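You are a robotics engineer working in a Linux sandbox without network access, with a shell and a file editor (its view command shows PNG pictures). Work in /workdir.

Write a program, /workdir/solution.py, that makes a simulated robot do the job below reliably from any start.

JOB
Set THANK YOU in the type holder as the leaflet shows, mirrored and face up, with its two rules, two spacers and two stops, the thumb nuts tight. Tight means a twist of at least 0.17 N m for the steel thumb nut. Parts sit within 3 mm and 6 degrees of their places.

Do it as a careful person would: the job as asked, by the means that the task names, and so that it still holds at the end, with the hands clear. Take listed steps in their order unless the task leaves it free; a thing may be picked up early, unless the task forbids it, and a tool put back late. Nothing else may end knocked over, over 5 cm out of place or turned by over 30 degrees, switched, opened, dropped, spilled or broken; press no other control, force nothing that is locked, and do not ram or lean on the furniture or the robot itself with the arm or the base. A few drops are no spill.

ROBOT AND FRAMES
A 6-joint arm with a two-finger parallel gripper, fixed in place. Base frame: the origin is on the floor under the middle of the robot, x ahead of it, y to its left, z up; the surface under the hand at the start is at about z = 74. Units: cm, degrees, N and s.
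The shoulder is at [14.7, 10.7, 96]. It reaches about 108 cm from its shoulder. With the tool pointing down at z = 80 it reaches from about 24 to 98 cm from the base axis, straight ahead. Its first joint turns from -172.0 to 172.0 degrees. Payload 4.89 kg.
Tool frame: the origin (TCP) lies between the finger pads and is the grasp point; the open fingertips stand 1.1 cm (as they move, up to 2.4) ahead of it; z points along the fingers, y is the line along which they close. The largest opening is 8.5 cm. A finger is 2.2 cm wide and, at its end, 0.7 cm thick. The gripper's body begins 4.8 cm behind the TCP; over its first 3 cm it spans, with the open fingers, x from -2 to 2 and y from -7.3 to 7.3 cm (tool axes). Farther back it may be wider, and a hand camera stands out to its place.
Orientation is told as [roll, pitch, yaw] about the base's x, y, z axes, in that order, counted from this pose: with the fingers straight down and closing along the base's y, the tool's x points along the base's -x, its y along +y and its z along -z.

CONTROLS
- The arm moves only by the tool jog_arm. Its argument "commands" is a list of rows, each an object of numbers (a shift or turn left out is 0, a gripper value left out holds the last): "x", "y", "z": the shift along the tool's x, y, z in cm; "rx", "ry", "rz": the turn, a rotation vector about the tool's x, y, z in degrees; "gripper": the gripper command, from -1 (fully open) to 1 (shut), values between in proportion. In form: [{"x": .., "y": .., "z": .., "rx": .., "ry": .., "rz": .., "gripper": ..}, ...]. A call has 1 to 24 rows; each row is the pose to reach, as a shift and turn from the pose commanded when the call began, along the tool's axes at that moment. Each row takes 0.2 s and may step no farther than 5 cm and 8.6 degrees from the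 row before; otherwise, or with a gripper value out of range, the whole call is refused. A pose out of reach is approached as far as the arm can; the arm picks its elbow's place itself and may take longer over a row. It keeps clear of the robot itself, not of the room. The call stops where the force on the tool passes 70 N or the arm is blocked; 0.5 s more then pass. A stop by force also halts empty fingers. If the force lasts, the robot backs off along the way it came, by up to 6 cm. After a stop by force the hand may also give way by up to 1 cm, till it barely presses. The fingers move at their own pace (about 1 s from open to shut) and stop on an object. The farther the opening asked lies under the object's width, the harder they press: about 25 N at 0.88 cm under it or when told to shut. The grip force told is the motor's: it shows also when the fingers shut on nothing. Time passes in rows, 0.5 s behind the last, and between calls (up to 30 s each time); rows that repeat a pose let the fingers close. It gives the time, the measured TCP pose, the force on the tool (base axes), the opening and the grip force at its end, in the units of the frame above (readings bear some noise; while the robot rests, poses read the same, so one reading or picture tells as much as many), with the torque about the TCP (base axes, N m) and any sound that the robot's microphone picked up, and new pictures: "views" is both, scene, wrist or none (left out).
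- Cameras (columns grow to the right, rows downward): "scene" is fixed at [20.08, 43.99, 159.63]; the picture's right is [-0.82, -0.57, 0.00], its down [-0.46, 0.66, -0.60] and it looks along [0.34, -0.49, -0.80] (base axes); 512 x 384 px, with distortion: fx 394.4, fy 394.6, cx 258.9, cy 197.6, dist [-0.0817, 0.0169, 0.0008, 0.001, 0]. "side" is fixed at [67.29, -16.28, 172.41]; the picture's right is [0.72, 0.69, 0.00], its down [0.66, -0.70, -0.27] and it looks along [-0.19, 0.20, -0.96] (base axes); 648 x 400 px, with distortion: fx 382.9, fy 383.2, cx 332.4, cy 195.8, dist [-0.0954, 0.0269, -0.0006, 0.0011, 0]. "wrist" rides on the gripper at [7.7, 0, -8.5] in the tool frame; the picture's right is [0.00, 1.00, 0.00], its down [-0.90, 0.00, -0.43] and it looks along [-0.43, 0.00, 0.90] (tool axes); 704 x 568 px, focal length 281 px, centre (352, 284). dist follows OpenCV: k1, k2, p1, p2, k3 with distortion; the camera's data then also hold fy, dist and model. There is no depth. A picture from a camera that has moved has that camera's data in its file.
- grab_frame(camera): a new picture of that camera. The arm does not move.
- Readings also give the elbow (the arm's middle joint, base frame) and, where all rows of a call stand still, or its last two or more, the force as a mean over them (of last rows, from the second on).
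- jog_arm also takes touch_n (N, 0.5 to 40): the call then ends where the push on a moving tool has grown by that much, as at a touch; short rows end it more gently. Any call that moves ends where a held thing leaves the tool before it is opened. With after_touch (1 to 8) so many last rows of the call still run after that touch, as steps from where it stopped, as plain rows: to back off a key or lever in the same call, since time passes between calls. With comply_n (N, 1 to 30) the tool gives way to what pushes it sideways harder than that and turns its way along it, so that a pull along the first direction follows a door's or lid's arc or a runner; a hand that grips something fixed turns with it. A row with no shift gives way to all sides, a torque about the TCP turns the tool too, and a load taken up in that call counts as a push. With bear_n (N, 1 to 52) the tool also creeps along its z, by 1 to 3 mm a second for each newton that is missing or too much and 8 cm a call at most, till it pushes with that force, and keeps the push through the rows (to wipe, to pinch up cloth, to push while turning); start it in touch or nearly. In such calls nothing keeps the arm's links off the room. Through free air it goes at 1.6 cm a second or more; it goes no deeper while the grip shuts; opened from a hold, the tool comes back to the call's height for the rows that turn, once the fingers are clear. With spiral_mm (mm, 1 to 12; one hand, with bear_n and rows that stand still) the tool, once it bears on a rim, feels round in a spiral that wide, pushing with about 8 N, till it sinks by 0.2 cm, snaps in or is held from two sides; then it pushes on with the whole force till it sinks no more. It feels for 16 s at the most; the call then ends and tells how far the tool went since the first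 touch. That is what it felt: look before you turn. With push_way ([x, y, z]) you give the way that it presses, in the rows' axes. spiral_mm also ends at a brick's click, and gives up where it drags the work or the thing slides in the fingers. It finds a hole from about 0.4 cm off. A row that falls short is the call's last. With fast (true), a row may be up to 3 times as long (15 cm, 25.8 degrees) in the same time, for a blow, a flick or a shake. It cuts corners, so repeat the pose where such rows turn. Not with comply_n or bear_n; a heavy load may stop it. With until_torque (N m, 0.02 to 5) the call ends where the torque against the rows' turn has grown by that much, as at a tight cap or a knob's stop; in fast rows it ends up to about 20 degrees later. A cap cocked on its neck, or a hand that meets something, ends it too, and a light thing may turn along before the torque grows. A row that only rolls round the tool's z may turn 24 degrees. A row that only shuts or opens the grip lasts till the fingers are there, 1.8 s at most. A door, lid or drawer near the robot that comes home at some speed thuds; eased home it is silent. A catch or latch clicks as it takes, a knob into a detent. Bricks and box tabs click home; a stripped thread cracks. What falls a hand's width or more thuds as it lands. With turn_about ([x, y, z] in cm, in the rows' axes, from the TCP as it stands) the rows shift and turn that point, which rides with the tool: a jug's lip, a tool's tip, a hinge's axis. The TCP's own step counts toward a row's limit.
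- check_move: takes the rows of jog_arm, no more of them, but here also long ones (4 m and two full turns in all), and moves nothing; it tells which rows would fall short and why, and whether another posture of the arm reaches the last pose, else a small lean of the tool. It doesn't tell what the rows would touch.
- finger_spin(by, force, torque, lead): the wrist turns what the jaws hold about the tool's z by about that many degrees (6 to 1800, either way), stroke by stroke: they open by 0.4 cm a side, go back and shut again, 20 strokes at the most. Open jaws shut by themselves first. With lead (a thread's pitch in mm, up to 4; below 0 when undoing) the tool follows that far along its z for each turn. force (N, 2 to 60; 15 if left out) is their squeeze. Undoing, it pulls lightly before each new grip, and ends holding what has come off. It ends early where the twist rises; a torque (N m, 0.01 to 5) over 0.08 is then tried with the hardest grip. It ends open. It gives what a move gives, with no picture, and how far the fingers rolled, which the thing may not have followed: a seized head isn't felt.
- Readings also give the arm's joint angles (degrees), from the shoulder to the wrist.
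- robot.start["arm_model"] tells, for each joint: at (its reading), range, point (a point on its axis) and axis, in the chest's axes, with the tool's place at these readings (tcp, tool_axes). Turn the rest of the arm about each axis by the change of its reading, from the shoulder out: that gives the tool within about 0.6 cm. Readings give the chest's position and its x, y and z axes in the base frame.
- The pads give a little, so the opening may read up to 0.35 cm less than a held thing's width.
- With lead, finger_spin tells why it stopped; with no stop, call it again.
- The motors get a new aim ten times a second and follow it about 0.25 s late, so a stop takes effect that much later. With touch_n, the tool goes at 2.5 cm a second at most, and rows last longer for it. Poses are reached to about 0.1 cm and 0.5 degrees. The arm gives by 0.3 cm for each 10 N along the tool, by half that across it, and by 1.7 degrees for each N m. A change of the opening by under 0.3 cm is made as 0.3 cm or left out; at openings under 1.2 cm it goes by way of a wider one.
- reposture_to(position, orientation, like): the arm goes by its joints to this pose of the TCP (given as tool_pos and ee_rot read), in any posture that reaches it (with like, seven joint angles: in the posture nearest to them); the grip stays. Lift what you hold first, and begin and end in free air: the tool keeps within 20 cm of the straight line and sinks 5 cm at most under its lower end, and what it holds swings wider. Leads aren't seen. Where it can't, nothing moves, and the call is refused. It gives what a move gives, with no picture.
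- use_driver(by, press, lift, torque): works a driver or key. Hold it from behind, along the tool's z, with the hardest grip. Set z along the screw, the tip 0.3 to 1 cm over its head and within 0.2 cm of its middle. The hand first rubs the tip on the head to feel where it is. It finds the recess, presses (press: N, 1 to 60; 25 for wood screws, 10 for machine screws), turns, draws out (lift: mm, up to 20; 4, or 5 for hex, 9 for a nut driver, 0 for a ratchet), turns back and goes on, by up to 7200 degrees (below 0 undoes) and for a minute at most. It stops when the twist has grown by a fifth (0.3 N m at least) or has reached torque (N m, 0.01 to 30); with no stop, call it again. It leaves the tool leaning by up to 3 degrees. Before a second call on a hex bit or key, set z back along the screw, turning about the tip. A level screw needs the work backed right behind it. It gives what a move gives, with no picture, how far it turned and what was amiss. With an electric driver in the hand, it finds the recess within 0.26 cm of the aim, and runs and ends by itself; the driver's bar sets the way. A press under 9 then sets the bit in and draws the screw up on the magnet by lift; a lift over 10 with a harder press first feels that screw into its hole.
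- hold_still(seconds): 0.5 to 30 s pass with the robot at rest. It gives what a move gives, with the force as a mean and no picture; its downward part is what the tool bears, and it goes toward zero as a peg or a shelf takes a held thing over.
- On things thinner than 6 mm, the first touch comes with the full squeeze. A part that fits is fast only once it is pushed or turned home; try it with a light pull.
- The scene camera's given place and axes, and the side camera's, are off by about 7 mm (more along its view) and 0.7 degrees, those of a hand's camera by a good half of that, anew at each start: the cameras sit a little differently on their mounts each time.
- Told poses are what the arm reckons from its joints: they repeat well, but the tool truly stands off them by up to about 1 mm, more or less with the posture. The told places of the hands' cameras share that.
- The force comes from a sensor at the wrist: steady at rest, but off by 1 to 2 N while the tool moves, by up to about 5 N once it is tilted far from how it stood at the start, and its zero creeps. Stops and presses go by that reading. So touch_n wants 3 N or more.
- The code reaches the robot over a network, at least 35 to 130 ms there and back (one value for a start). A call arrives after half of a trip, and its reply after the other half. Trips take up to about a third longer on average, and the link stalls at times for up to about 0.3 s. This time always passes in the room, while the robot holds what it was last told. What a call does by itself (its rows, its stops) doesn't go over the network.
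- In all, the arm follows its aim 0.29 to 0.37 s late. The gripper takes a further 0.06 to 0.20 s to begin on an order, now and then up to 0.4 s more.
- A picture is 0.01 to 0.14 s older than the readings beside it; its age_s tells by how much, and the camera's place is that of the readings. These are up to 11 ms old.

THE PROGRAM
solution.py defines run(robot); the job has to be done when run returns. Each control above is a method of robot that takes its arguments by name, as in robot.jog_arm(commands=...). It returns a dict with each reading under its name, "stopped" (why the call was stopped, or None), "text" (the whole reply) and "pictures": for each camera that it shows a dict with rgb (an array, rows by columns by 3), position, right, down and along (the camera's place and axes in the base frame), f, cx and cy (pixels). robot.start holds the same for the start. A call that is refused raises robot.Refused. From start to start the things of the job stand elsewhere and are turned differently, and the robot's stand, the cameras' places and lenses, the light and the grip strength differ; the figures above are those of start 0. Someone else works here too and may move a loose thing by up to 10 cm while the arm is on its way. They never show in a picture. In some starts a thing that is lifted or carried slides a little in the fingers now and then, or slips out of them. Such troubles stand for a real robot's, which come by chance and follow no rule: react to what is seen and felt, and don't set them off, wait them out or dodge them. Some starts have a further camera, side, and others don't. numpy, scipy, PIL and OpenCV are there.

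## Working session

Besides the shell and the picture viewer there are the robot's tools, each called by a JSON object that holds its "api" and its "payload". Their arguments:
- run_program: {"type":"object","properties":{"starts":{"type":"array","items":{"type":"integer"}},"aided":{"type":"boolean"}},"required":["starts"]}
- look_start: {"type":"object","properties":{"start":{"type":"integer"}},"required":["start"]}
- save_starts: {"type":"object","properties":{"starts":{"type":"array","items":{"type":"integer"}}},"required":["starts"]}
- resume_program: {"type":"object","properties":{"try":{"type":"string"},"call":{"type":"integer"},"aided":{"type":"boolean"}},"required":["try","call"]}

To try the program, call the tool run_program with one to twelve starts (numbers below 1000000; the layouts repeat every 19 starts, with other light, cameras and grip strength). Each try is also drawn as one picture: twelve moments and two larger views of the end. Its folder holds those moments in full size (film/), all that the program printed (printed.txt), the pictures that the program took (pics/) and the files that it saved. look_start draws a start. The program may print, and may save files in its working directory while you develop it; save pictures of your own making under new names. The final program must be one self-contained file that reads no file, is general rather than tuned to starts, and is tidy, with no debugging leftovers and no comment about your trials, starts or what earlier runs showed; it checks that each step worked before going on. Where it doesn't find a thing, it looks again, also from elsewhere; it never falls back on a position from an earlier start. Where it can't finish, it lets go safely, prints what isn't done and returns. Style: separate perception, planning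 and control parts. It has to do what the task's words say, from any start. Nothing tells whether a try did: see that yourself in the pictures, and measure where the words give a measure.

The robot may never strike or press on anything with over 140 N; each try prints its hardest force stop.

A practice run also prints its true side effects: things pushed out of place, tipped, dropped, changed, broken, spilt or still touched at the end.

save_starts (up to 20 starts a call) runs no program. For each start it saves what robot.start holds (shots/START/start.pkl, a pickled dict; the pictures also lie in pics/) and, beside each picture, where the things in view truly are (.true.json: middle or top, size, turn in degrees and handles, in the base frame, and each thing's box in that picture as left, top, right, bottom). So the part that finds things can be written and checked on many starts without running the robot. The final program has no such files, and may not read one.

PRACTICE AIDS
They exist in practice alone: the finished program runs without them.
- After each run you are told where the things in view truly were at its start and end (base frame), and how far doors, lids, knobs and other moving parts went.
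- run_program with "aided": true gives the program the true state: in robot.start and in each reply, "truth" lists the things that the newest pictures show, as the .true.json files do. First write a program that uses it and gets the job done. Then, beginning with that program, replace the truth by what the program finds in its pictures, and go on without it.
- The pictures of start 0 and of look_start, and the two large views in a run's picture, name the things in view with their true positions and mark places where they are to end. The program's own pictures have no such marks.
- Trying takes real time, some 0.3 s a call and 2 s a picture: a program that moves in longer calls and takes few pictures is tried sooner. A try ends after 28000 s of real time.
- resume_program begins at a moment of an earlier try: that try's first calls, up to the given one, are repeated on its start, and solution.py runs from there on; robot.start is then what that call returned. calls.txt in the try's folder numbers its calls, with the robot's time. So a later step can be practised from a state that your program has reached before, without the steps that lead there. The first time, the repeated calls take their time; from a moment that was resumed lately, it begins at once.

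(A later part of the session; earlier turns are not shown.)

```bash
cd /workdir && cat src/c_vision.py src/d_finding.py
```

```text
# ======================================================================================
# Perception: pictures and model fitting
# ======================================================================================

class Picture:
    """One picture with its camera. `mount` corrects the camera's told frame."""

    def __init__(self, data, mount=np.eye(4)):
        self.rgb = np.ascontiguousarray(data["rgb"][:, :, :3])
        self.smooth = cv2.GaussianBlur(self.rgb.astype(np.float32), (0, 0), 0.6)
        self.focal = np.array([data["f"], data.get("fy", data["f"])])
        self.centre = np.array([data["cx"], data["cy"]]) - 0.5
        self.distortion = data.get("dist")
        u, _, vt = np.linalg.svd(np.c_[data["right"], data["down"], data["along"]])
        self.told = np.eye(4)
        self.told[:3, :3], self.told[:3, 3] = u @ vt, data["position"]
        self.camera = self.told @ mount
        self.hidden = np.zeros(self.rgb.shape[:2], np.uint8)

    def show_hand(self, hand, opening, margin=3):
        """Note how the hand stood, and hide the gripper."""
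        self.hand, self.opening = hand, opening
        self.hidden = self.cover([(gripper_boxes(opening), hand)], margin)

    @property
    def eye(self):
        return self.camera[:3, 3]

    def lens(self, points):
        """The pixels of points that are given in the camera's frame."""
        p = points[..., :2] / np.maximum(points[..., 2:], 0.3)
        if self.distortion is not None:
            k1, k2, p1, p2, k3 = self.distortion
            p = np.clip(p, -1.5, 1.5)
            x, y = p[..., 0], p[..., 1]
            r = x * x + y * y
            gain = 1 + r * (k1 + r * (k2 + r * k3))
            p = np.stack([x * gain + 2 * p1 * x * y + p2 * (r + 2 * x * x),
                          y * gain + 2 * p2 * x * y + p1 * (r + 2 * y * y)], -1)
        return self.centre + self.focal * p

    def project(self, points):
        return self.lens(apply(inverse(self.camera), points))

    def on_level(self, pixels, z):
        """Where the rays of pixels meet the level z (for a lens without distortion)."""
        p = (np.asarray(pixels, float) - self.centre) / self.focal
        rays = np.concatenate([p, np.ones_like(p[..., :1])], -1) @ self.camera[:3, :3].T
        return self.eye + rays * (z - self.eye[2]) / np.minimum(rays[..., 2:], -1e-3)

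    def cover(self, things, margin=2):
        """A mask of the pixels that things, as (boxes, frame), take up."""
        mask = np.zeros_like(self.hidden)
        for boxes, T in things:
            for box in boxes:
                pixels = np.clip(self.project(apply(T, corners(box))), -2e4, 2e4)
                cv2.fillConvexPoly(mask, cv2.convexHull(np.round(pixels).astype(np.int32)), 1)
        return cv2.dilate(mask, np.ones((2 * margin + 1,) * 2, np.uint8))

    def sample(self, image, pixels, outside=0):
        pixels = pixels.astype(np.float32)
        return cv2.remap(image, pixels[..., 0], pixels[..., 1], cv2.INTER_LINEAR,
                         borderValue=(outside,) * 3)

    def plan_pixels(self, T, half_x, half_y, step):
        """The pixels of a grid in the xy plane of a frame; rows grow with y, columns with x."""
        nx, ny = round(half_x / step), round(half_y / step)
        x, y = np.meshgrid(np.arange(-nx, nx + 1) * step, np.arange(-ny, ny + 1) * step)
        return self.project(apply(T, np.stack([x, y, 0 * x], -1)))


@dataclass
class Sighting:
    """A shape in a picture; place(x) is its frame in the camera's frame for the unknowns x."""
    picture: Picture
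    shape: Shape
    place: callable
    hidden: np.ndarray = None


@dataclass
class Fit:
    x: np.ndarray
    support: float      # the share of the edge points in view that the pictures confirm
    count: int          # how many edge points were in view


def find_edges(sighting, x, reach):
    """Match the shape's visible edge points with steps of colour up to `reach` pixels away."""
    picture, shape, T = sighting.picture, sighting.shape, sighting.place(x)
    hidden = picture.hidden if sighting.hidden is None else sighting.hidden
    at = picture.lens(apply(T, shape.points))
    along = picture.lens(apply(T, shape.points + 0.01 * shape.tangents)) - at
    along /= np.linalg.norm(along, axis=1, keepdims=True) + 1e-12
    across = np.c_[-along[:, 1], along[:, 0]]
    inside = ((at > 4) & (at < np.array(hidden.shape[::-1]) - 5)).all(1)
    index = np.flatnonzero(shape.visible_from(inverse(T)[:3, 3]) & inside)
    index = index[hidden[tuple(np.round(at[index, ::-1]).astype(int).T)] == 0]

    apart = at[index][None] - at[index][:, None]
    crowded = ((np.abs(np.einsum("ijk,ik->ij", apart, across[index])) < 2.5)
               & (np.abs(np.einsum("ijk,ik->ij", apart, along[index])) < 4)
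               & (np.abs(along[index] @ along[index].T) > 0.97)
               & (np.abs(shape.points[index, 2] - shape.points[index, 2:]) > 0.05))
    index = index[~crowded.any(1)]
    if not len(index):
        return index, np.zeros((0, 2)), np.zeros((0, 2)), np.zeros(0)
    at, along, across = at[index], along[index], across[index]

    steps = np.arange(-reach - 1, reach + 1.01, 0.5)
    lines = at[:, None] + steps[None, :, None] * across[:, None]
    profile = sum(picture.sample(picture.smooth, lines + k * along[:, None]) for k in (-1, 0, 1)) / 3
    change = profile[:, 2:] - profile[:, :-2]
    strength = np.linalg.norm(change, axis=2) / (profile.mean(axis=(1, 2))[:, None] + 30)
    lighter = picture.lens(apply(T, shape.points[index] + 0.01 * shape.lighter[index])) - at
    sense = np.sign((lighter * across).sum(1)) * shape.lighter[index].any(1)
    strength[change.sum(2) * sense[:, None] < 0] = 0
    before, middle, after = strength[:, :-2], strength[:, 1:-1], strength[:, 2:]
    nearness = np.exp(-0.5 * (steps[2:-2] / (0.6 * reach)) ** 2)
    score = middle * (middle >= before) * (middle > after) * nearness
    best = np.arange(len(index)), score.argmax(1)
    curvature = np.minimum(before[best] - 2 * middle[best] + after[best], -1e-6)
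    offset = steps[2:-2][best[1]] + 0.25 * (before[best] - after[best]) / curvature
    weight = np.clip((middle[best] - 0.03) / 0.07, 0, 1) * (score[best] > 0)
    return index, at + np.clip(offset, -reach, reach)[:, None] * across, across, weight


def fit(sightings, guess, spread, reaches=(5, 3, 2, 1.5)):
    """Adjust the unknowns, known to about `spread`, till the shapes lie on the pictures' edges."""
    guess, spread = np.array(guess, float), np.array(spread, float)
    x = guess.copy()
    for reach in reaches:
        matches = [find_edges(s, x, reach) for s in sightings]
        weight = np.concatenate([m[3] for m in matches])

        def misfit(values):
            return np.concatenate([
                ((s.picture.lens(apply(s.place(values), s.shape.points[index])) - at) * across).sum(1)
                for s, (index, at, across, _) in zip(sightings, matches)])

        error = misfit(x)
        slopes = np.stack([(misfit(x + d) - error) * 1e3 for d in np.eye(len(x)) * 1e-3], 1)
        step = np.zeros(len(x))
        for scale in np.geomspace(reach, max(0.35, reach / 6), 6):
            trust = weight / (1 + ((error + slopes @ step) / scale) ** 2) ** 2
            normal = slopes.T @ (slopes * trust[:, None]) + np.diag(spread ** -2.0)
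            step = -np.linalg.solve(normal, slopes.T @ (trust * error) + (x - guess) / spread ** 2)
        x = x + step
    confirmed = (np.abs(misfit(x)) < 0.8) & (weight > 0.2)
    return Fit(x, float(confirmed.mean()) if len(confirmed) else 0.0, len(confirmed))


def lying(picture, shape, T, hidden=None):
    """The sighting of a shape near the frame T; the unknowns shift and turn it on the level."""
    to_camera = inverse(picture.camera)
    return Sighting(picture, shape, lambda x: to_camera @ slid(T, x), hidden)


def slid(T, x):
    """The frame T, shifted by x[0], x[1] and turned about the vertical by x[2]."""
    return frame(*(T[:3, 3] + (x[0], x[1], 0)), yaw=x[2]) @ frame(*-T[:3, 3]) @ T


def blueness(rgb):
    """How much bluer than red the pixels are, whatever their brightness."""
    rgb = np.asarray(rgb, np.float32) + 6
    return np.log(rgb[..., 2] / rgb[..., 0])


def guess_holder(picture, centre, half, step, table_z, yaws):
    """The best match of the holder's plan in a square of the table: (score, frame)."""
    pixels = picture.plan_pixels(frame(*centre, table_z + RAIL_Z), half, half, step)
    known = picture.sample(np.float32(picture.hidden == 0), pixels) > 0.5
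    plan = cv2.GaussianBlur(picture.sample(blueness(picture.smooth), pixels), (0, 0), 0.7)
    if known.sum() < 100:
        return 0.0, None
    plan[~known] = np.percentile(plan[known], 20)
    reach = round(14 / step)
    x, y = np.meshgrid(*[np.arange(-reach, reach + 1) * step] * 2)
    best = 0.0, None
    for yaw in yaws:
        points = apply(HOLDER_MIDDLE @ frame(yaw=-yaw), np.stack([x, y, 0 * x], -1))
        model = np.zeros(x.shape, np.float32)
        for box in HOLDER.boxes:
            inside = box_distance(points + (0, 0, 0.1), box) < 0
            model[inside] = np.maximum(model[inside], 1.0 if box[5] == RAIL_Z else 0.5)
        model = cv2.GaussianBlur(model, (0, 0), 0.9)
        near = np.float32(box_distance(points, HOLDER.boxes[0]) < 2.5)
        model = (model - model[near > 0].mean()) * near
        count = near.sum()
        product = cv2.matchTemplate(plan, model, cv2.TM_CCORR)
        mean = cv2.matchTemplate(plan, near, cv2.TM_CCORR) / count
        variance = cv2.matchTemplate(plan * plan, near, cv2.TM_CCORR) / count - mean ** 2
        score = product / np.sqrt((model ** 2).sum() * count * (np.maximum(variance, 0) + 0.005))
        _, top, _, place = cv2.minMaxLoc(score)
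        if top > best[0]:
            middle = centre + (np.array(place) + reach - round(half / step)) * step
            best = top, frame(*middle, table_z, yaw=yaw) @ inverse(HOLDER_MIDDLE)
    return best


def first_estimate(pictures, guesses):
    """The camera's mount and the holder's frame, from where each picture puts the holder."""
    middles = np.array([coordinates(T @ HOLDER_MIDDLE) for T in guesses])
    rows = np.vstack([np.c_[np.eye(2), -p.told[:2, :3]] for p in pictures] + [0.2 * np.eye(5)[2:]])
    x = np.linalg.lstsq(rows, np.r_[middles[:, :2].ravel(), 0, 0, 0], rcond=None)[0]
    yaw = middles[0, 5] + np.mean(wrap(middles[:, 5] - middles[0, 5]))
    return frame(*x[2:]), frame(*x[:2], middles[0, 2], yaw=yaw) @ inverse(HOLDER_MIDDLE)


def calibrate(pictures, mount, holder):
    """The mount and the holder's frame that fit all pictures best, and the fit's support."""
    def moved(x):
        return holder @ HOLDER_MIDDLE @ frame(*x[6:9], yaw=x[9]) @ inverse(HOLDER_MIDDLE)

    sightings = [Sighting(p, HOLDER, lambda x, p=p: inverse(p.told @ frame(*x[:6])) @ moved(x))
                 for p in pictures]
    result = fit(sightings, np.r_[coordinates(mount), 0, 0, 0, 0], [0.5] * 6 + [2, 2, 0.5, 5],
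                 (8, 6, 4, 3, 2, 1.5, 1.5))
    return frame(*result.x[:6]), moved(result.x), result.support


# ======================================================================================
# Perception: finding the parts and the leaflets
# ======================================================================================

def disc(radius):
    return cv2.getStructuringElement(cv2.MORPH_ELLIPSE, (2 * round(radius) + 1,) * 2)


class Pattern:
    """The tops of some kinds as two-tone pictures, each (kind, outline, bright polygons)."""

    FINE = 0.02

    def __init__(self, tops, level, spacing, turn_step):
        self.kinds = [top[0] for top in tops]
        self.level = level
        self.turns = np.arange(0, max(kind.period for kind in self.kinds), turn_step)
        half = np.abs(np.concatenate([top[1] for top in tops])).max(0)
        axes = [np.arange(-(h // s), h // s + 1) * s for h, s in zip(half, spacing)]
        self.points = np.stack(np.meshgrid(*axes), -1).reshape(-1, 2)
        self.masks = np.float32([self._paint([outline]) > 0.6 for _, outline, _ in tops]).T
        tones = np.float32([self._paint(bright) for _, _, bright in tops]).T
        tones = (tones - (tones * self.masks).sum(0) / self.masks.sum(0)) * self.masks
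        self.tones = tones / np.linalg.norm(tones, axis=0)

    def _paint(self, polygons):
        canvas = np.zeros((601, 601), np.float32)
        cv2.fillPoly(canvas, [np.int32(np.round(np.array(p) / self.FINE)) + 300 for p in polygons], 1)
        columns, rows = np.int32(np.round(self.points / self.FINE)).T + 300
        return cv2.GaussianBlur(canvas, (0, 0), 0.08 / self.FINE)[rows, columns]

    def match(self, plan, seeds, step, noise):
        """The best correlation at each seed of a plan, with its kind's number and its turn."""
        best = np.zeros((len(seeds), 3))
        count = self.masks.sum(0)
        for turn in self.turns:
            x, y = np.float32(frame(yaw=turn)[:2, :2] @ self.points.T / step)
            patches = cv2.remap(plan, seeds[:, :1] + x, seeds[:, 1:] + y, cv2.INTER_LINEAR)
            spread = (patches * patches) @ self.masks - (patches @ self.masks) ** 2 / count
            scores = patches @ self.tones / np.sqrt(np.maximum(spread, 0) + count * noise ** 2)
            better = scores.max(1) > best[:, 0]
            best[better] = np.c_[scores.max(1), scores.argmax(1), np.full(len(seeds), turn)][better]
        return best


def rectangle(kind, margin=0.0):
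    x, y = kind.length / 2 + margin, kind.width / 2 + margin
    return [(-x, -y), (x, -y), (x, y), (-x, y)]


LETTER_TOPS = Pattern([(k, rectangle(k, -0.1), GLYPHS[k.name]) for k in LETTERS.values()],
                      TYPE_HIGH, (0.14, 0.14), 8)
RULE_TOP = Pattern([(RULE, rectangle(RULE, -0.1), [STRIPE])], TYPE_HIGH, (0.6, 0.12), 1.5)
STOP_TOP = Pattern([(STOP, rectangle(STOP, 1.0), [rectangle(STOP, 1.2), rectangle(STOP, 0.15)])],
                   STOP_FLAT, (0.45, 0.35), 8)
SPACER_TOP = Pattern([(SPACER, rectangle(SPACER, 0.5), [rectangle(SPACER)])],
                     SPACER.height, (0.2, 0.2), 10)
NUT_TOP = Pattern([(NUT, arc(0, 0, 1.6), [arc(0, 0, NUT_RADIUS)])], NUT.height, (0.2, 0.2), 10)


class Table:
    """The table top, with its colour in the wrist camera, the holder and the leaflets."""

    def __init__(self, holder, picture):
        self.holder = holder
        self.leaflets = []
        pixels = picture.plan_pixels(self.middle, 22, 14, 0.5)
        known = picture.sample(np.float32(picture.hidden == 0), pixels) > 0.99
        self.colour = np.median(picture.sample(picture.smooth, pixels)[known], axis=0)

    @property
    def middle(self):
        return self.holder @ HOLDER_MIDDLE

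    @property
    def z(self):
        return self.holder[2, 3]

    @property
    def fixtures(self):
        return [(HOLDER.boxes, self.holder)] + self.leaflets

    def on_holder(self, part):
        points = apply(inverse(self.holder) @ part.frame, part.kind.shape.surface)
        return box_distance(points, (*HOLDER.boxes[0][:4], -9, 9)).min() < -0.4

    def tones(self, picture):
        """How much lighter and how much bluer than the table the pixels are, as logarithms."""
        ratio = np.log((picture.smooth + 6) / (self.colour + 6))
        return ratio.mean(2), ratio[..., 2] - ratio[..., 0]

    def bare(self, picture):
        """A mask of the pixels that show the table, in light or shade."""
        light, blue = self.tones(picture)
        return np.uint8((np.abs(blue) < 0.14) & (light > -0.75) & (picture.hidden == 0))

    def find_leaflets(self, pictures):
        """Leaflets stand on the wide patches behind the holder where no picture shows the table."""
        step, half_x, half_y, strip = 0.25, 64, 9, self.middle @ frame(0, 19)
        bare = seen = 0
        for picture in pictures:
            pixels = picture.plan_pixels(strip, half_x, half_y, step)
            bare += picture.sample(np.float32(cv2.erode(self.bare(picture), disc(2))), pixels)
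            seen += picture.sample(np.float32(picture.hidden == 0), pixels)
        solid = cv2.morphologyEx(np.uint8((seen > 0.5) & (bare < 0.5)), cv2.MORPH_CLOSE, disc(2))
        labels, count = ndimage.label(cv2.morphologyEx(solid, cv2.MORPH_OPEN, np.ones((17, 17))))
        self.leaflets = []
        for label in range(1, count + 1):
            columns = np.flatnonzero((labels == label).any(0))
            front = (labels == label).argmax(0)[columns]
            if len(columns) * step > 8 and np.median(front) > 0:
                x, y = columns * step - half_x, front * step - half_y
                turn = np.median(np.arctan2(y[20:] - y[:-20], x[20:] - x[:-20]))
                turn = np.clip((turn + math.atan(np.polyfit(x, y, 1)[0])) / 2, -0.15, 0.15)
                foot = frame(x.mean(), np.median(y), roll=LEAFLET_SLOPE, yaw=math.degrees(turn))
                board = (x[0] - x.mean(), x[-1] - x.mean(), 0, LEAFLET_LENGTH, -0.3, 0)
                self.leaflets.append(([board], strip @ foot))


def find_parts(picture, table, centre, half, hidden):
    """The upright parts that stand on a square of the table."""
    step = 0.12
    light, blue = table.tones(picture)
    brass = (blue < -0.2) | (light < -0.6)
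    dark, steel = (light < -0.4) & (blue > 0), (light > -0.4) & (blue > 0.12)
    pixels = picture.plan_pixels(frame(*centre, table.z + 2), half, half, 2 * step)
    covered = picture.sample(np.float32((table.bare(picture) | hidden) == 0), pixels) > 0.5
    vast = cv2.morphologyEx(np.uint8(covered), cv2.MORPH_OPEN, disc(3.5 / (2 * step)))
    found = []
    for pattern, image, colour, radius, noise in (
            (RULE_TOP, light, brass, 0.45, 0.08), (LETTER_TOPS, light, brass, 0.7, 0.08),
            (STOP_TOP, light, dark, 0.9, 0.08), (SPACER_TOP, blue, steel, 0.6, 0.03),
            (NUT_TOP, blue, steel, 0.6, 0.03)):
        pixels = picture.plan_pixels(frame(*centre, table.z + pattern.level), half, half, step)
        mask = np.uint8(picture.sample(np.float32(colour & (hidden == 0)), pixels) > 0.5)
        mask = cv2.morphologyEx(mask, cv2.MORPH_CLOSE, disc(0.45 / step))
        mask = cv2.erode(mask, disc(radius / step)) > cv2.resize(vast, mask.shape)
        seeds = np.float32(np.argwhere(mask)[:30000, ::-1])
        if not len(seeds):
            continue
        scores, numbers, turns = pattern.match(picture.sample(image, pixels), seeds, step, noise).T
        places = np.c_[centre + (seeds - round(half / step)) * step, np.full(len(seeds), table.z)]
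        while scores.max() > 0.55:
            best = scores.argmax()
            kind, T = pattern.kinds[int(numbers[best])], frame(*places[best], yaw=turns[best])
            for guess in [T, T @ frame(yaw=180)] if kind is STOP else [T]:
                part = settle(picture, Part(kind, guess), hidden)
                part.quality *= scores[best]
                found.append(part)
            scores[box_distance(apply(inverse(T), places), kind.box) < 0.5] = 0
    parts, taken = [], np.zeros_like(hidden)
    for part in sorted(found, key=lambda part: -part.quality - 0.3 * (part.kind is RULE)):
        if part.quality > 0.5 and share(picture, part, taken) < 0.3 and not table.on_holder(part):
            parts.append(part)
            taken |= picture.cover([part.solid], 0)
    return parts


def share(picture, part, mask):
    """How much of the part's top lies on a mask."""
    top = picture.project(apply(part.frame, part.kind.shape.surface))
    return float(picture.sample(np.float32(mask), top[None]).mean())


def range_of(picture, T):
    """The distance of a place from the camera, counted longer the more it is seen aslant."""
    offset = picture.eye - T[:3, 3]
    return offset @ offset / offset[2]


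def settle(picture, part, hidden):
    """The part, slid on its level till its edges fit the picture."""
    kind, T = part.kind, part.frame
    scale = picture.focal[0] / np.linalg.norm(picture.eye - T[:3, 3])
    coarse = (0.8 * scale, 0.6 * scale, 0.5 * scale) if kind.length > 5 else ()
    result = fit([lying(picture, kind.shape, T, hidden)], (0, 0, 0), (1, 1, 8), coarse + (4, 3, 2, 1.5))
    T = slid(T, result.x)
    in_view = share(picture, Part(kind, T), hidden == 0)
    return Part(kind, T, result.support * min(1.0, in_view + 0.2), range_of(picture, T))


def find_clutter(picture, table, centre, half, hidden):
    """The places on a square of the table where something unknown lies."""
    step = 0.2
    pixels = picture.plan_pixels(frame(*centre, table.z + 1.5), half, half, step)
    unknown = picture.sample(np.float32((table.bare(picture) | hidden) == 0), pixels) > 0.5
    unknown = cv2.morphologyEx(np.uint8(unknown), cv2.MORPH_OPEN, disc(0.5 / step))
    return centre + (np.argwhere(unknown[::2, ::2])[:, ::-1] * 2 - round(half / step)) * step


class Scene:
    """What is known to be on the table: loose parts, parts that are set, and unknown things."""

    def __init__(self, table):
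        self.table = table
        self.loose, self.set = [], []
        self.clutter = np.zeros((0, 2))

    def mask(self, picture, parts, margin=1):
        return picture.hidden | picture.cover(self.table.fixtures + [p.solid for p in parts], margin)

    def update(self, picture, centre, half):
        """Take in what a picture shows of a square of the table."""
        table, hidden = self.table, self.mask(picture, self.set)
        found = find_parts(picture, table, centre, half, hidden)
        bare = table.bare(picture) > hidden

        def gone(part):
            away = range_of(picture, part.frame)
            if away < 25 and np.abs(part.frame[:2, 3] - centre).max() < half - part.kind.length / 2 - 1:
                return share(picture, part, hidden == 0) > 0.9 or share(picture, part, bare) > 0.6
            return away < 42 and share(picture, part, bare) > 0.8

        self.loose = [part for part in self.loose if not gone(part)]
        for part in found:
            rivals = [other for other in self.loose if other.overlaps(part)]
            if all(part.supersedes(other) for other in rivals):
                self.loose = [other for other in self.loose if other not in rivals] + [part]
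        hidden = self.mask(picture, self.set + self.loose, margin=4)
        self.clutter = find_clutter(picture, table, centre, half, hidden)

    def nearest(self, part):
        """The newest sighting of a part, which may have been moved."""
        parts = [other for other in self.loose
                 if other.kind is part.kind and distance(other.frame, part.frame) < 13]
        if not parts:
            raise Trouble(f"the {part.kind.name} is no longer where it was")
        return min(parts, key=lambda other: distance(other.frame, part.frame))


# ======================================================================================
# Perception: close measurements over the holder
# ======================================================================================

def measure_holder(picture, holder, parts):
    """The holder as this picture shows it, which cancels the camera's and the arm's errors."""
    hidden = picture.hidden | picture.cover([part.solid for part in parts], 3)
    to_camera = inverse(picture.camera)
    sighting = Sighting(picture, HOLDER, lambda x: to_camera @ holder @ frame(*x[:3], yaw=x[3]), hidden)
    result = fit([sighting], np.zeros(4), (0.1, 0.1, 0.05, 0.2), (4, 3, 2, 1.5))
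    return holder @ frame(*result.x[:3], yaw=result.x[3]) if result.support > 0.5 else holder


def measure_part(picture, kind, T, spread, hidden):
    """The part near the frame T; `spread` tells how it may be shifted and turned about its top."""
    top = frame(z=kind.height)
    seen = inverse(picture.camera) @ T @ top
    sighting = Sighting(picture, kind.shape, lambda x: seen @ frame(*x) @ inverse(top), hidden)
    result = fit([sighting], np.zeros(6), spread, (6, 4, 3, 2, 1.5))
    return Part(kind, T @ top @ frame(*result.x) @ inverse(top), result.support * (result.count > 20))


def measure_held(picture, kind, held):
    """The part in the fingers, where it can only slide and turn along the pads."""
    hidden = picture.cover([(finger_boxes(picture.opening), picture.hand)], 0)
    spread = (0.3, 0.1, 0.3, 0.1, 5, 0.1)
    best = measure_part(picture, kind, picture.hand @ held, spread, hidden)
    if best.quality < 0.8:
        pads = frame(z=0.6 - finger_reach(picture.opening))
        for x, z, pitch in itertools.product((0, -0.4, 0.4), (0, -0.5), (0, -12, 12)):
            guess = picture.hand @ pads @ frame(x, 0, z, pitch=pitch) @ inverse(pads) @ held
            part = measure_part(picture, kind, guess, spread, hidden)
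            if part.quality > best.quality + 0.05:
                best = part
    return best
```

```bash
cd /workdir && cat src/e_kinematics.py src/f_planning.py src/g_arm.py
```

```text
# ======================================================================================
# Planning: what the arm reaches
# ======================================================================================

HAND_TO_TOOL = np.diag([-1.0, 1.0, -1.0, 1.0])


class Kinematics:
    """The arm's chain of joints, as the robot describes it at the start."""

    def __init__(self, start):
        model = start["arm_model"]
        chest = np.eye(4)
        chest[:3, :3], chest[:3, 3] = np.transpose(start["chest axes"]), start["chest position"]
        self.moving = [i for i, axis in enumerate(model["axis"]) if any(axis)]
        self.home = np.array(model["at"], float)[self.moving]
        self.limits = np.array(model["range"], float)[self.moving]
        self.points = apply(chest, model["point"])[self.moving]
        self.axes = (np.array(model["axis"]) @ chest[:3, :3].T)[self.moving]
        self.axes /= np.linalg.norm(self.axes, axis=1, keepdims=True)
        self.hand = frame(*start["tool_pos"], *start["ee_rot"])
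        self.column = self.points[0, :2]
        self.margins = np.array([5.0, 5.0, 12.0, 5.0, 5.0, 6.0])

    def bearing(self, point):
        """The direction of a point as seen from the first joint."""
        return math.degrees(math.atan2(point[1] - self.column[1], point[0] - self.column[0]))

    def radius(self, point):
        return math.dist(point[:2], self.column)

    def _forward(self, joints):
        turns = Rotation.from_rotvec(self.axes * np.radians(joints - self.home)[:, None]).as_matrix()
        T, points, axes = np.eye(4), [], []
        for turn, point, axis in zip(turns, self.points, self.axes):
            points.append(apply(T, point))
            axes.append(T[:3, :3] @ axis)
            step = np.eye(4)
            step[:3, :3], step[:3, 3] = turn, point - turn @ point
            T = T @ step
        T = T @ self.hand
        return T, np.c_[np.cross(axes, T[:3, 3] - points), 30 * np.array(axes)].T

    def joints(self, hand):
        """The joint angles that put the hand at a frame with room to spare, or None."""
        swing = wrap(self.bearing(hand[:3, 3]) - self.bearing(self.hand[:3, 3]))
        joints = self.home + (swing, 0, 0, 0, 0, swing - yaw_of(hand) + yaw_of(self.hand))
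        for _ in range(25):
            T, slopes = self._forward(joints)
            turn = Rotation.from_matrix(hand[:3, :3] @ T[:3, :3].T).as_rotvec()
            error = np.r_[hand[:3, 3] - T[:3, 3], 30 * turn]
            if np.abs(error).max() < 0.05:
                joints[-1] = wrap(joints[-1])
                inside = np.minimum(joints - self.limits[:, 0], self.limits[:, 1] - joints)
                return joints if (inside >= self.margins).all() else None
            step = np.degrees(np.linalg.solve(slopes.T @ slopes + 0.5 * np.eye(6), slopes.T @ error))
            joints = joints + step * min(1.0, 20 / np.abs(step).max())
        return None

    def _polar(self, hand, joints):
        """Radius, bearing, height and angles; the yaw counts on as the wrist is wound."""
        place, change = coordinates(hand), joints - self.home
        rough = yaw_of(self.hand) + change[0] - change[-1]
        return np.r_[self.radius(place), self.bearing(place), place[2:5], rough + wrap(place[5] - rough)]

    def path(self, hand, joints, waypoints, shift):
        """Frames from the hand through waypoints, swinging round the column, `shift` apart."""
        path, last = [], self._polar(hand, joints)
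        for T in waypoints:
            reached = self.joints(T)
            joints = joints if reached is None else reached
            change = self._polar(T, joints) - last
            swing = math.radians(change[1]) * max(last[0], last[0] + change[0])
            turn = math.hypot(np.abs(change[3:5]).sum(), change[5])
            count = math.ceil(max(0.1, math.hypot(change[0], change[2], swing) / shift, turn / 8.0))
            for _ in range(count):
                last = last + change / count
                path.append(frame(*self.column + last[0] * frame(yaw=last[1])[:2, 0], *last[2:]))
        return path


# ======================================================================================
# Planning: the steps, grasps and ways
# ======================================================================================

@dataclass(eq=False)
class Step:
    """A part of a kind is to stand at `place`, in the holder's frame."""
    kind: Kind
    place: np.ndarray

    def __str__(self):
        return f"{self.kind.name} on the {'first' if self.place[1, 3] > 0 else 'second'} line's side"

    @property
    def in_line(self):
        return self.kind not in (STOP, NUT, RULE)


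def leaflet_steps():
    steps = []
    for side, text in ((1, "THANK"), (-1, " YOU ")):
        x = -BEVEL
        for sign in text:
            kind = LETTERS.get(sign, SPACER)
            steps.append(Step(kind, frame(x - kind.length / 2, side * LINE_Y, FLOOR_Z)))
            x -= kind.length
    for kind, x, y, z in ((STOP, STUD_X - STOP_HOLE, LINE_Y, FLOOR_Z),
                          (NUT, STUD_X, LINE_Y, FLOOR_Z + STOP_FLAT), (RULE, SLOT_X / 2, RULE_Y, FLOOR_Z)):
        steps += [Step(kind, frame(x, side * y, z)) for side in (1, -1)]
    return steps


def carry_height(kind):
    """How high over the table a part is carried: above all else, even if it hangs askew."""
    return 4.0 + 0.1 * kind.length


@dataclass
class Grip:
    """A way to hold a part: the hand in the part's frame, and the width between the pads."""
    hand: np.ndarray
    span: float
    cost: float
    final: bool     # whether the part can be set in the holder with this grip


def grip(kind, x, tip, turn=0, pitch=0, cost=0.0, final=False):
    """The grip at x along the part, with the fingers' lowest corner `tip` over its underside."""
    span = kind.length if turn % 180 else kind.width
    height = tip + 0.6 * math.cos(math.radians(pitch)) + FINGER_HALF * abs(math.sin(math.radians(pitch)))
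    hand = frame(x, 0, height, pitch=pitch, yaw=turn) @ frame(z=finger_reach(span) - 0.6)
    return Grip(hand, span, cost + abs(pitch) / 10, final)


def grips(kind):
    """Grips to set a part with, which spare rails and neighbours, and grips just to move it."""
    over_rails = RAIL_Z - FLOOR_Z + 0.1
    inside = min(0.0, kind.length / 2 - FINGER_HALF - 0.15)
    if kind is STOP:
        final, moving = [grip(kind, 1.7, 0.6, final=True)], [(1.7, 0), (0.6, 0), (0, 90)]
    elif kind is NUT:
        final, moving = [grip(kind, 0, 0.3, final=True)], [(0, 0)]
    elif kind is RULE:
        final = [grip(kind, x, over_rails, cost=abs(x), final=True) for x in (0, -1, 1)]
        moving = [(0, 0), (-2, 0), (2, 0)]
    else:
        final = [grip(kind, inside, over_rails, turn, cost=turn / 180, final=True) for turn in (0, 180)]
        moving = [(0, 0), (0, 90), (-0.7, 0), (0.7, 0)]
    return final + [grip(kind, x, tip, turn + flip, pitch, 5 + tip + abs(x) / 2)
                    for x, turn in moving for flip in (0, 180) for pitch in (0, -10, 10, -20, 20, -32, 32)
                    for tip in (0.35, over_rails, RAIL_Z + 0.15)
                    if tip < (0.5 if kind is STOP and x < 1 else kind.height - 0.5)]


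@dataclass
class Grasp:
    grip: Grip
    hand: np.ndarray
    opening: float

    @property
    def hover(self):
        return raised(self.hand, 8.0)


class Planner:
    """Finds poses and ways for the hand that the arm reaches and that touch nothing."""

    def __init__(self, kinematics, scene):
        self.kinematics, self.scene, self.table = kinematics, scene, scene.table

    def _leaflet_points(self):
        return [apply(T, lid_points(boxes[0], 1.0) + (0, 0, 0.6)) for boxes, T in self.table.leaflets]

    def _obstacles(self, near, without=None):
        """Points on top of everything around a place."""
        scene, table = self.scene, self.table
        points = np.concatenate(
            [apply(table.holder, HOLDER.surface), *self._leaflet_points(),
             np.c_[scene.clutter, np.full(len(scene.clutter), table.z + 2.6)]]
            + [apply(p.frame, p.kind.shape.surface) for p in scene.loose + scene.set if p is not without])
        away = np.linalg.norm(points[:, :2] - near[:2, 3], axis=1)
        return points[away < 10 + points[:, 2] - table.z]

    @staticmethod
    def _clearance(hand, boxes, points):
        local = apply(inverse(hand), points)
        return min(box_distance(local, box).min(initial=9.0) for box in boxes)

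    def _fit_in(self, hand, span, points):
        """The best opening for the fingers at a pose, and a cost for being close to things."""
        shut = self._clearance(hand, hand_boxes(span), points)
        options = []
        for extra, cost in ((1.7, 0.0), (0.8, 0.7)):
            room = min(shut, self._clearance(hand, finger_boxes(span + extra), points))
            options.append((cost + 8 * max(0.0, 0.4 - room) if room > 0.03 else math.inf, span + extra))
        return min(options)

    def grasp(self, part, hand_now):
        """The best grasp of a part, or None."""
        points = self._obstacles(part.frame, without=part)
        turns = np.arange(0, 360, max(part.kind.period, 15))
        options = []
        for way, turn in itertools.product(grips(part.kind), turns):
            hand = part.frame @ frame(yaw=turn) @ way.hand
            options.append((way.cost + abs(wrap(yaw_of(hand) - yaw_of(hand_now))) / 360, way, hand))
        best, lowest = None, math.inf
        for cost, way, hand in sorted(options, key=lambda option: option[0]):
            if cost >= lowest:
                break
            closeness, opening = self._fit_in(hand, way.span, points)
            grasp = Grasp(way, hand, opening)
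            if cost + closeness < lowest and self.reaches(grasp.hand, grasp.hover):
                best, lowest = grasp, cost + closeness
        return best

    def reaches(self, *hands):
        return all(self.kinematics.joints(hand) is not None for hand in hands)

    def free_places(self, kind, held, hand_now):
        """Frames on bare table near the holder where a held part can be put down, best first."""
        places = [self.table.middle @ frame(x, y) for x in range(-32, 33, 4) for y in range(-28, 5, 4)]
        for place in sorted(places, key=lambda T: distance(T, hand_now) + distance(T, self.table.middle)):
            points = self._obstacles(place)
            room = np.linalg.norm(points[:, :2] - place[:2, 3], axis=1).min(initial=99)
            if room < max(kind.length / 2 + 2, 4.5):
                continue
            for turn in (0, 45, -45, 90, -90):
                T = place @ frame(yaw=turn)
                if self.reaches(T @ inverse(held), raised(T, 8) @ inverse(held)):
                    yield T
                    break

    def route(self, hand, joints, goal, shift):
        """A path to a goal above the parts; it bends toward the user to pass the leaflets."""
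        def before_leaflets(T):
            back = max(0.0, apply(inverse(self.table.middle), T[:3, 3])[1])
            return frame(*-back * self.table.middle[:3, 1]) @ T

        points = np.concatenate(self._leaflet_points() + [np.zeros((0, 3))])
        boxes = hand_boxes(5.0)
        best, widest = None, -math.inf
        for via in ([], [before_leaflets(hand)], [before_leaflets(goal)],
                    [before_leaflets(hand), before_leaflets(goal)]):
            path = self.kinematics.path(hand, joints, via + [goal], shift)
            room = min(self._clearance(T, boxes, points) for T in path)
            if room > widest + 0.2:
                best, widest = path, room
            if room > 1.0:
                break
        if widest < -0.3:
            raise Trouble("a leaflet is in the way")
        return best

    def view(self, point, height, yaw, pitch=0.0):
        """The hand's frame with the camera over a point, or as near to that as is free."""
        points = np.concatenate(self._leaflet_points() + [np.zeros((0, 3))])
        return viewpoint(self.kinematics, (*point[:2], self.table.z + height), yaw, pitch,
                         lambda T: self._clearance(T, hand_boxes(FULL_OPENING), points) > 1.5)


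def viewpoint(kinematics, eye, yaw, pitch, free=lambda T: True):
    """The hand's frame that puts the camera at a point, drawn toward mid-reach if need be."""
    outward = frame(yaw=kinematics.bearing(eye))[:3, 0] * np.sign(kinematics.radius(eye) - 50)
    for back, turn in itertools.product(range(0, 40, 2), (0, 25, -25)):
        T = frame(*eye - back * outward, pitch=pitch, yaw=yaw + turn) @ frame(*-CAMERA_IN_HAND)
        if kinematics.joints(T) is not None and free(T):
            return T
    raise Trouble("a viewpoint is out of reach")


# ======================================================================================
# Control: the arm
# ======================================================================================

class Arm:
    """Moves of the hand frame, always reckoned from the measured pose."""

    FREE_SHIFT, CARRY_SHIFT = 4.6, 2.0

    def __init__(self, robot):
        self.robot = robot
        self.kinematics = Kinematics(robot.start)
        self.mount = np.eye(4)
        self.span = None
        self._read(robot.start)

    def _read(self, reply):
        self.hand = frame(*reply["tool_pos"], *reply["ee_rot"])
        self.joints = np.array(reply["joint angles"], float)[self.kinematics.moving]
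        self.opening = float(np.clip(reply["opening"], 0, FULL_OPENING))
        self.stopped = reply["stopped"] or ""

    def _rows(self, frames, opening):
        rows = []
        for T in frames:
            step = HAND_TO_TOOL @ inverse(self.hand) @ T @ HAND_TO_TOOL
            turn = Rotation.from_matrix(step[:3, :3]).as_rotvec(degrees=True)
            row = dict(zip(("x", "y", "z", "rx", "ry", "rz"), map(float, np.r_[step[:3, 3], turn])))
            if opening is not None:
                row["gripper"] = float(np.clip(1 - 2 * opening / FULL_OPENING, -1, 1))
            rows.append(row)
        return rows

    def jog(self, frames, opening=None, **options):
        """Run through frames; tells whether the arm was stopped on the way."""
        for first in range(0, len(frames), 22):
            rows = self._rows(frames[first:first + 22], opening)
            self._read(self.robot.jog_arm(commands=rows, **options))
            if self.span and ("left the tool" in self.stopped or self.opening < self.span - 0.7):
                self.span = None
                raise Slipped("the part slipped out of the fingers")
            if self.stopped:
                return True
        return False

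    def follow(self, path, opening=None):
        """Run along a path through free air and come to rest."""
        if self.jog(path + path[-1:], opening):
            raise Trouble("the arm was stopped on its way")

    def move(self, *waypoints, opening=None):
        shift = self.CARRY_SHIFT if self.span else self.FREE_SHIFT
        self.follow(self.kinematics.path(self.hand, self.joints, waypoints, shift), opening)

    def rise(self, height):
        self.move(raised(self.hand, max(0.0, height)))

    def feel(self, shift, force, step=0.2):
        """Shift the hand in a straight line till it meets a force; tells whether it did."""
        count = math.ceil(np.linalg.norm(shift) / step + 1e-6)
        path = [frame(*np.multiply(shift, (i + 1) / count)) @ self.hand for i in range(count)]
        return self.jog(path, touch_n=force)

    def aim(self, goal, tolerance):
        """Come down on a pose, anew till the scatter of the motors leaves the hand close to it."""
        self.move(raised(goal, 0.5), goal)
        for _ in range(7):
            if distance(self.hand, goal) < tolerance:
                return
            self.follow([raised(goal, height) for height in (0.6, 0.6, 0.4, 0.2, 0)])

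    def grip(self, span):
        """Shut the fingers; tells whether they hold something of about that width."""
        self.jog([self.hand], opening=0.0)
        if abs(self.opening - span) < 0.4:
            self.span = span
        return self.span is not None

    def open(self, opening):
        self.span = None
        self.jog([self.hand], opening)

    def spin(self, angle, torque):
        """Turn a nut between the fingers; returns why the turning ended early, if it did."""
        self._read(self.robot.finger_spin(by=angle, force=15, torque=torque, lead=math.copysign(1.0, angle)))
        return self.stopped

    def look(self):
        """A wrist picture, with the gripper masked."""
        picture = Picture(self.robot.grab_frame(camera="wrist")["pictures"]["wrist"], self.mount)
        picture.show_hand(self.hand, self.opening, margin=3 if self.mount[:3, 3].any() else 16)
        return picture
```

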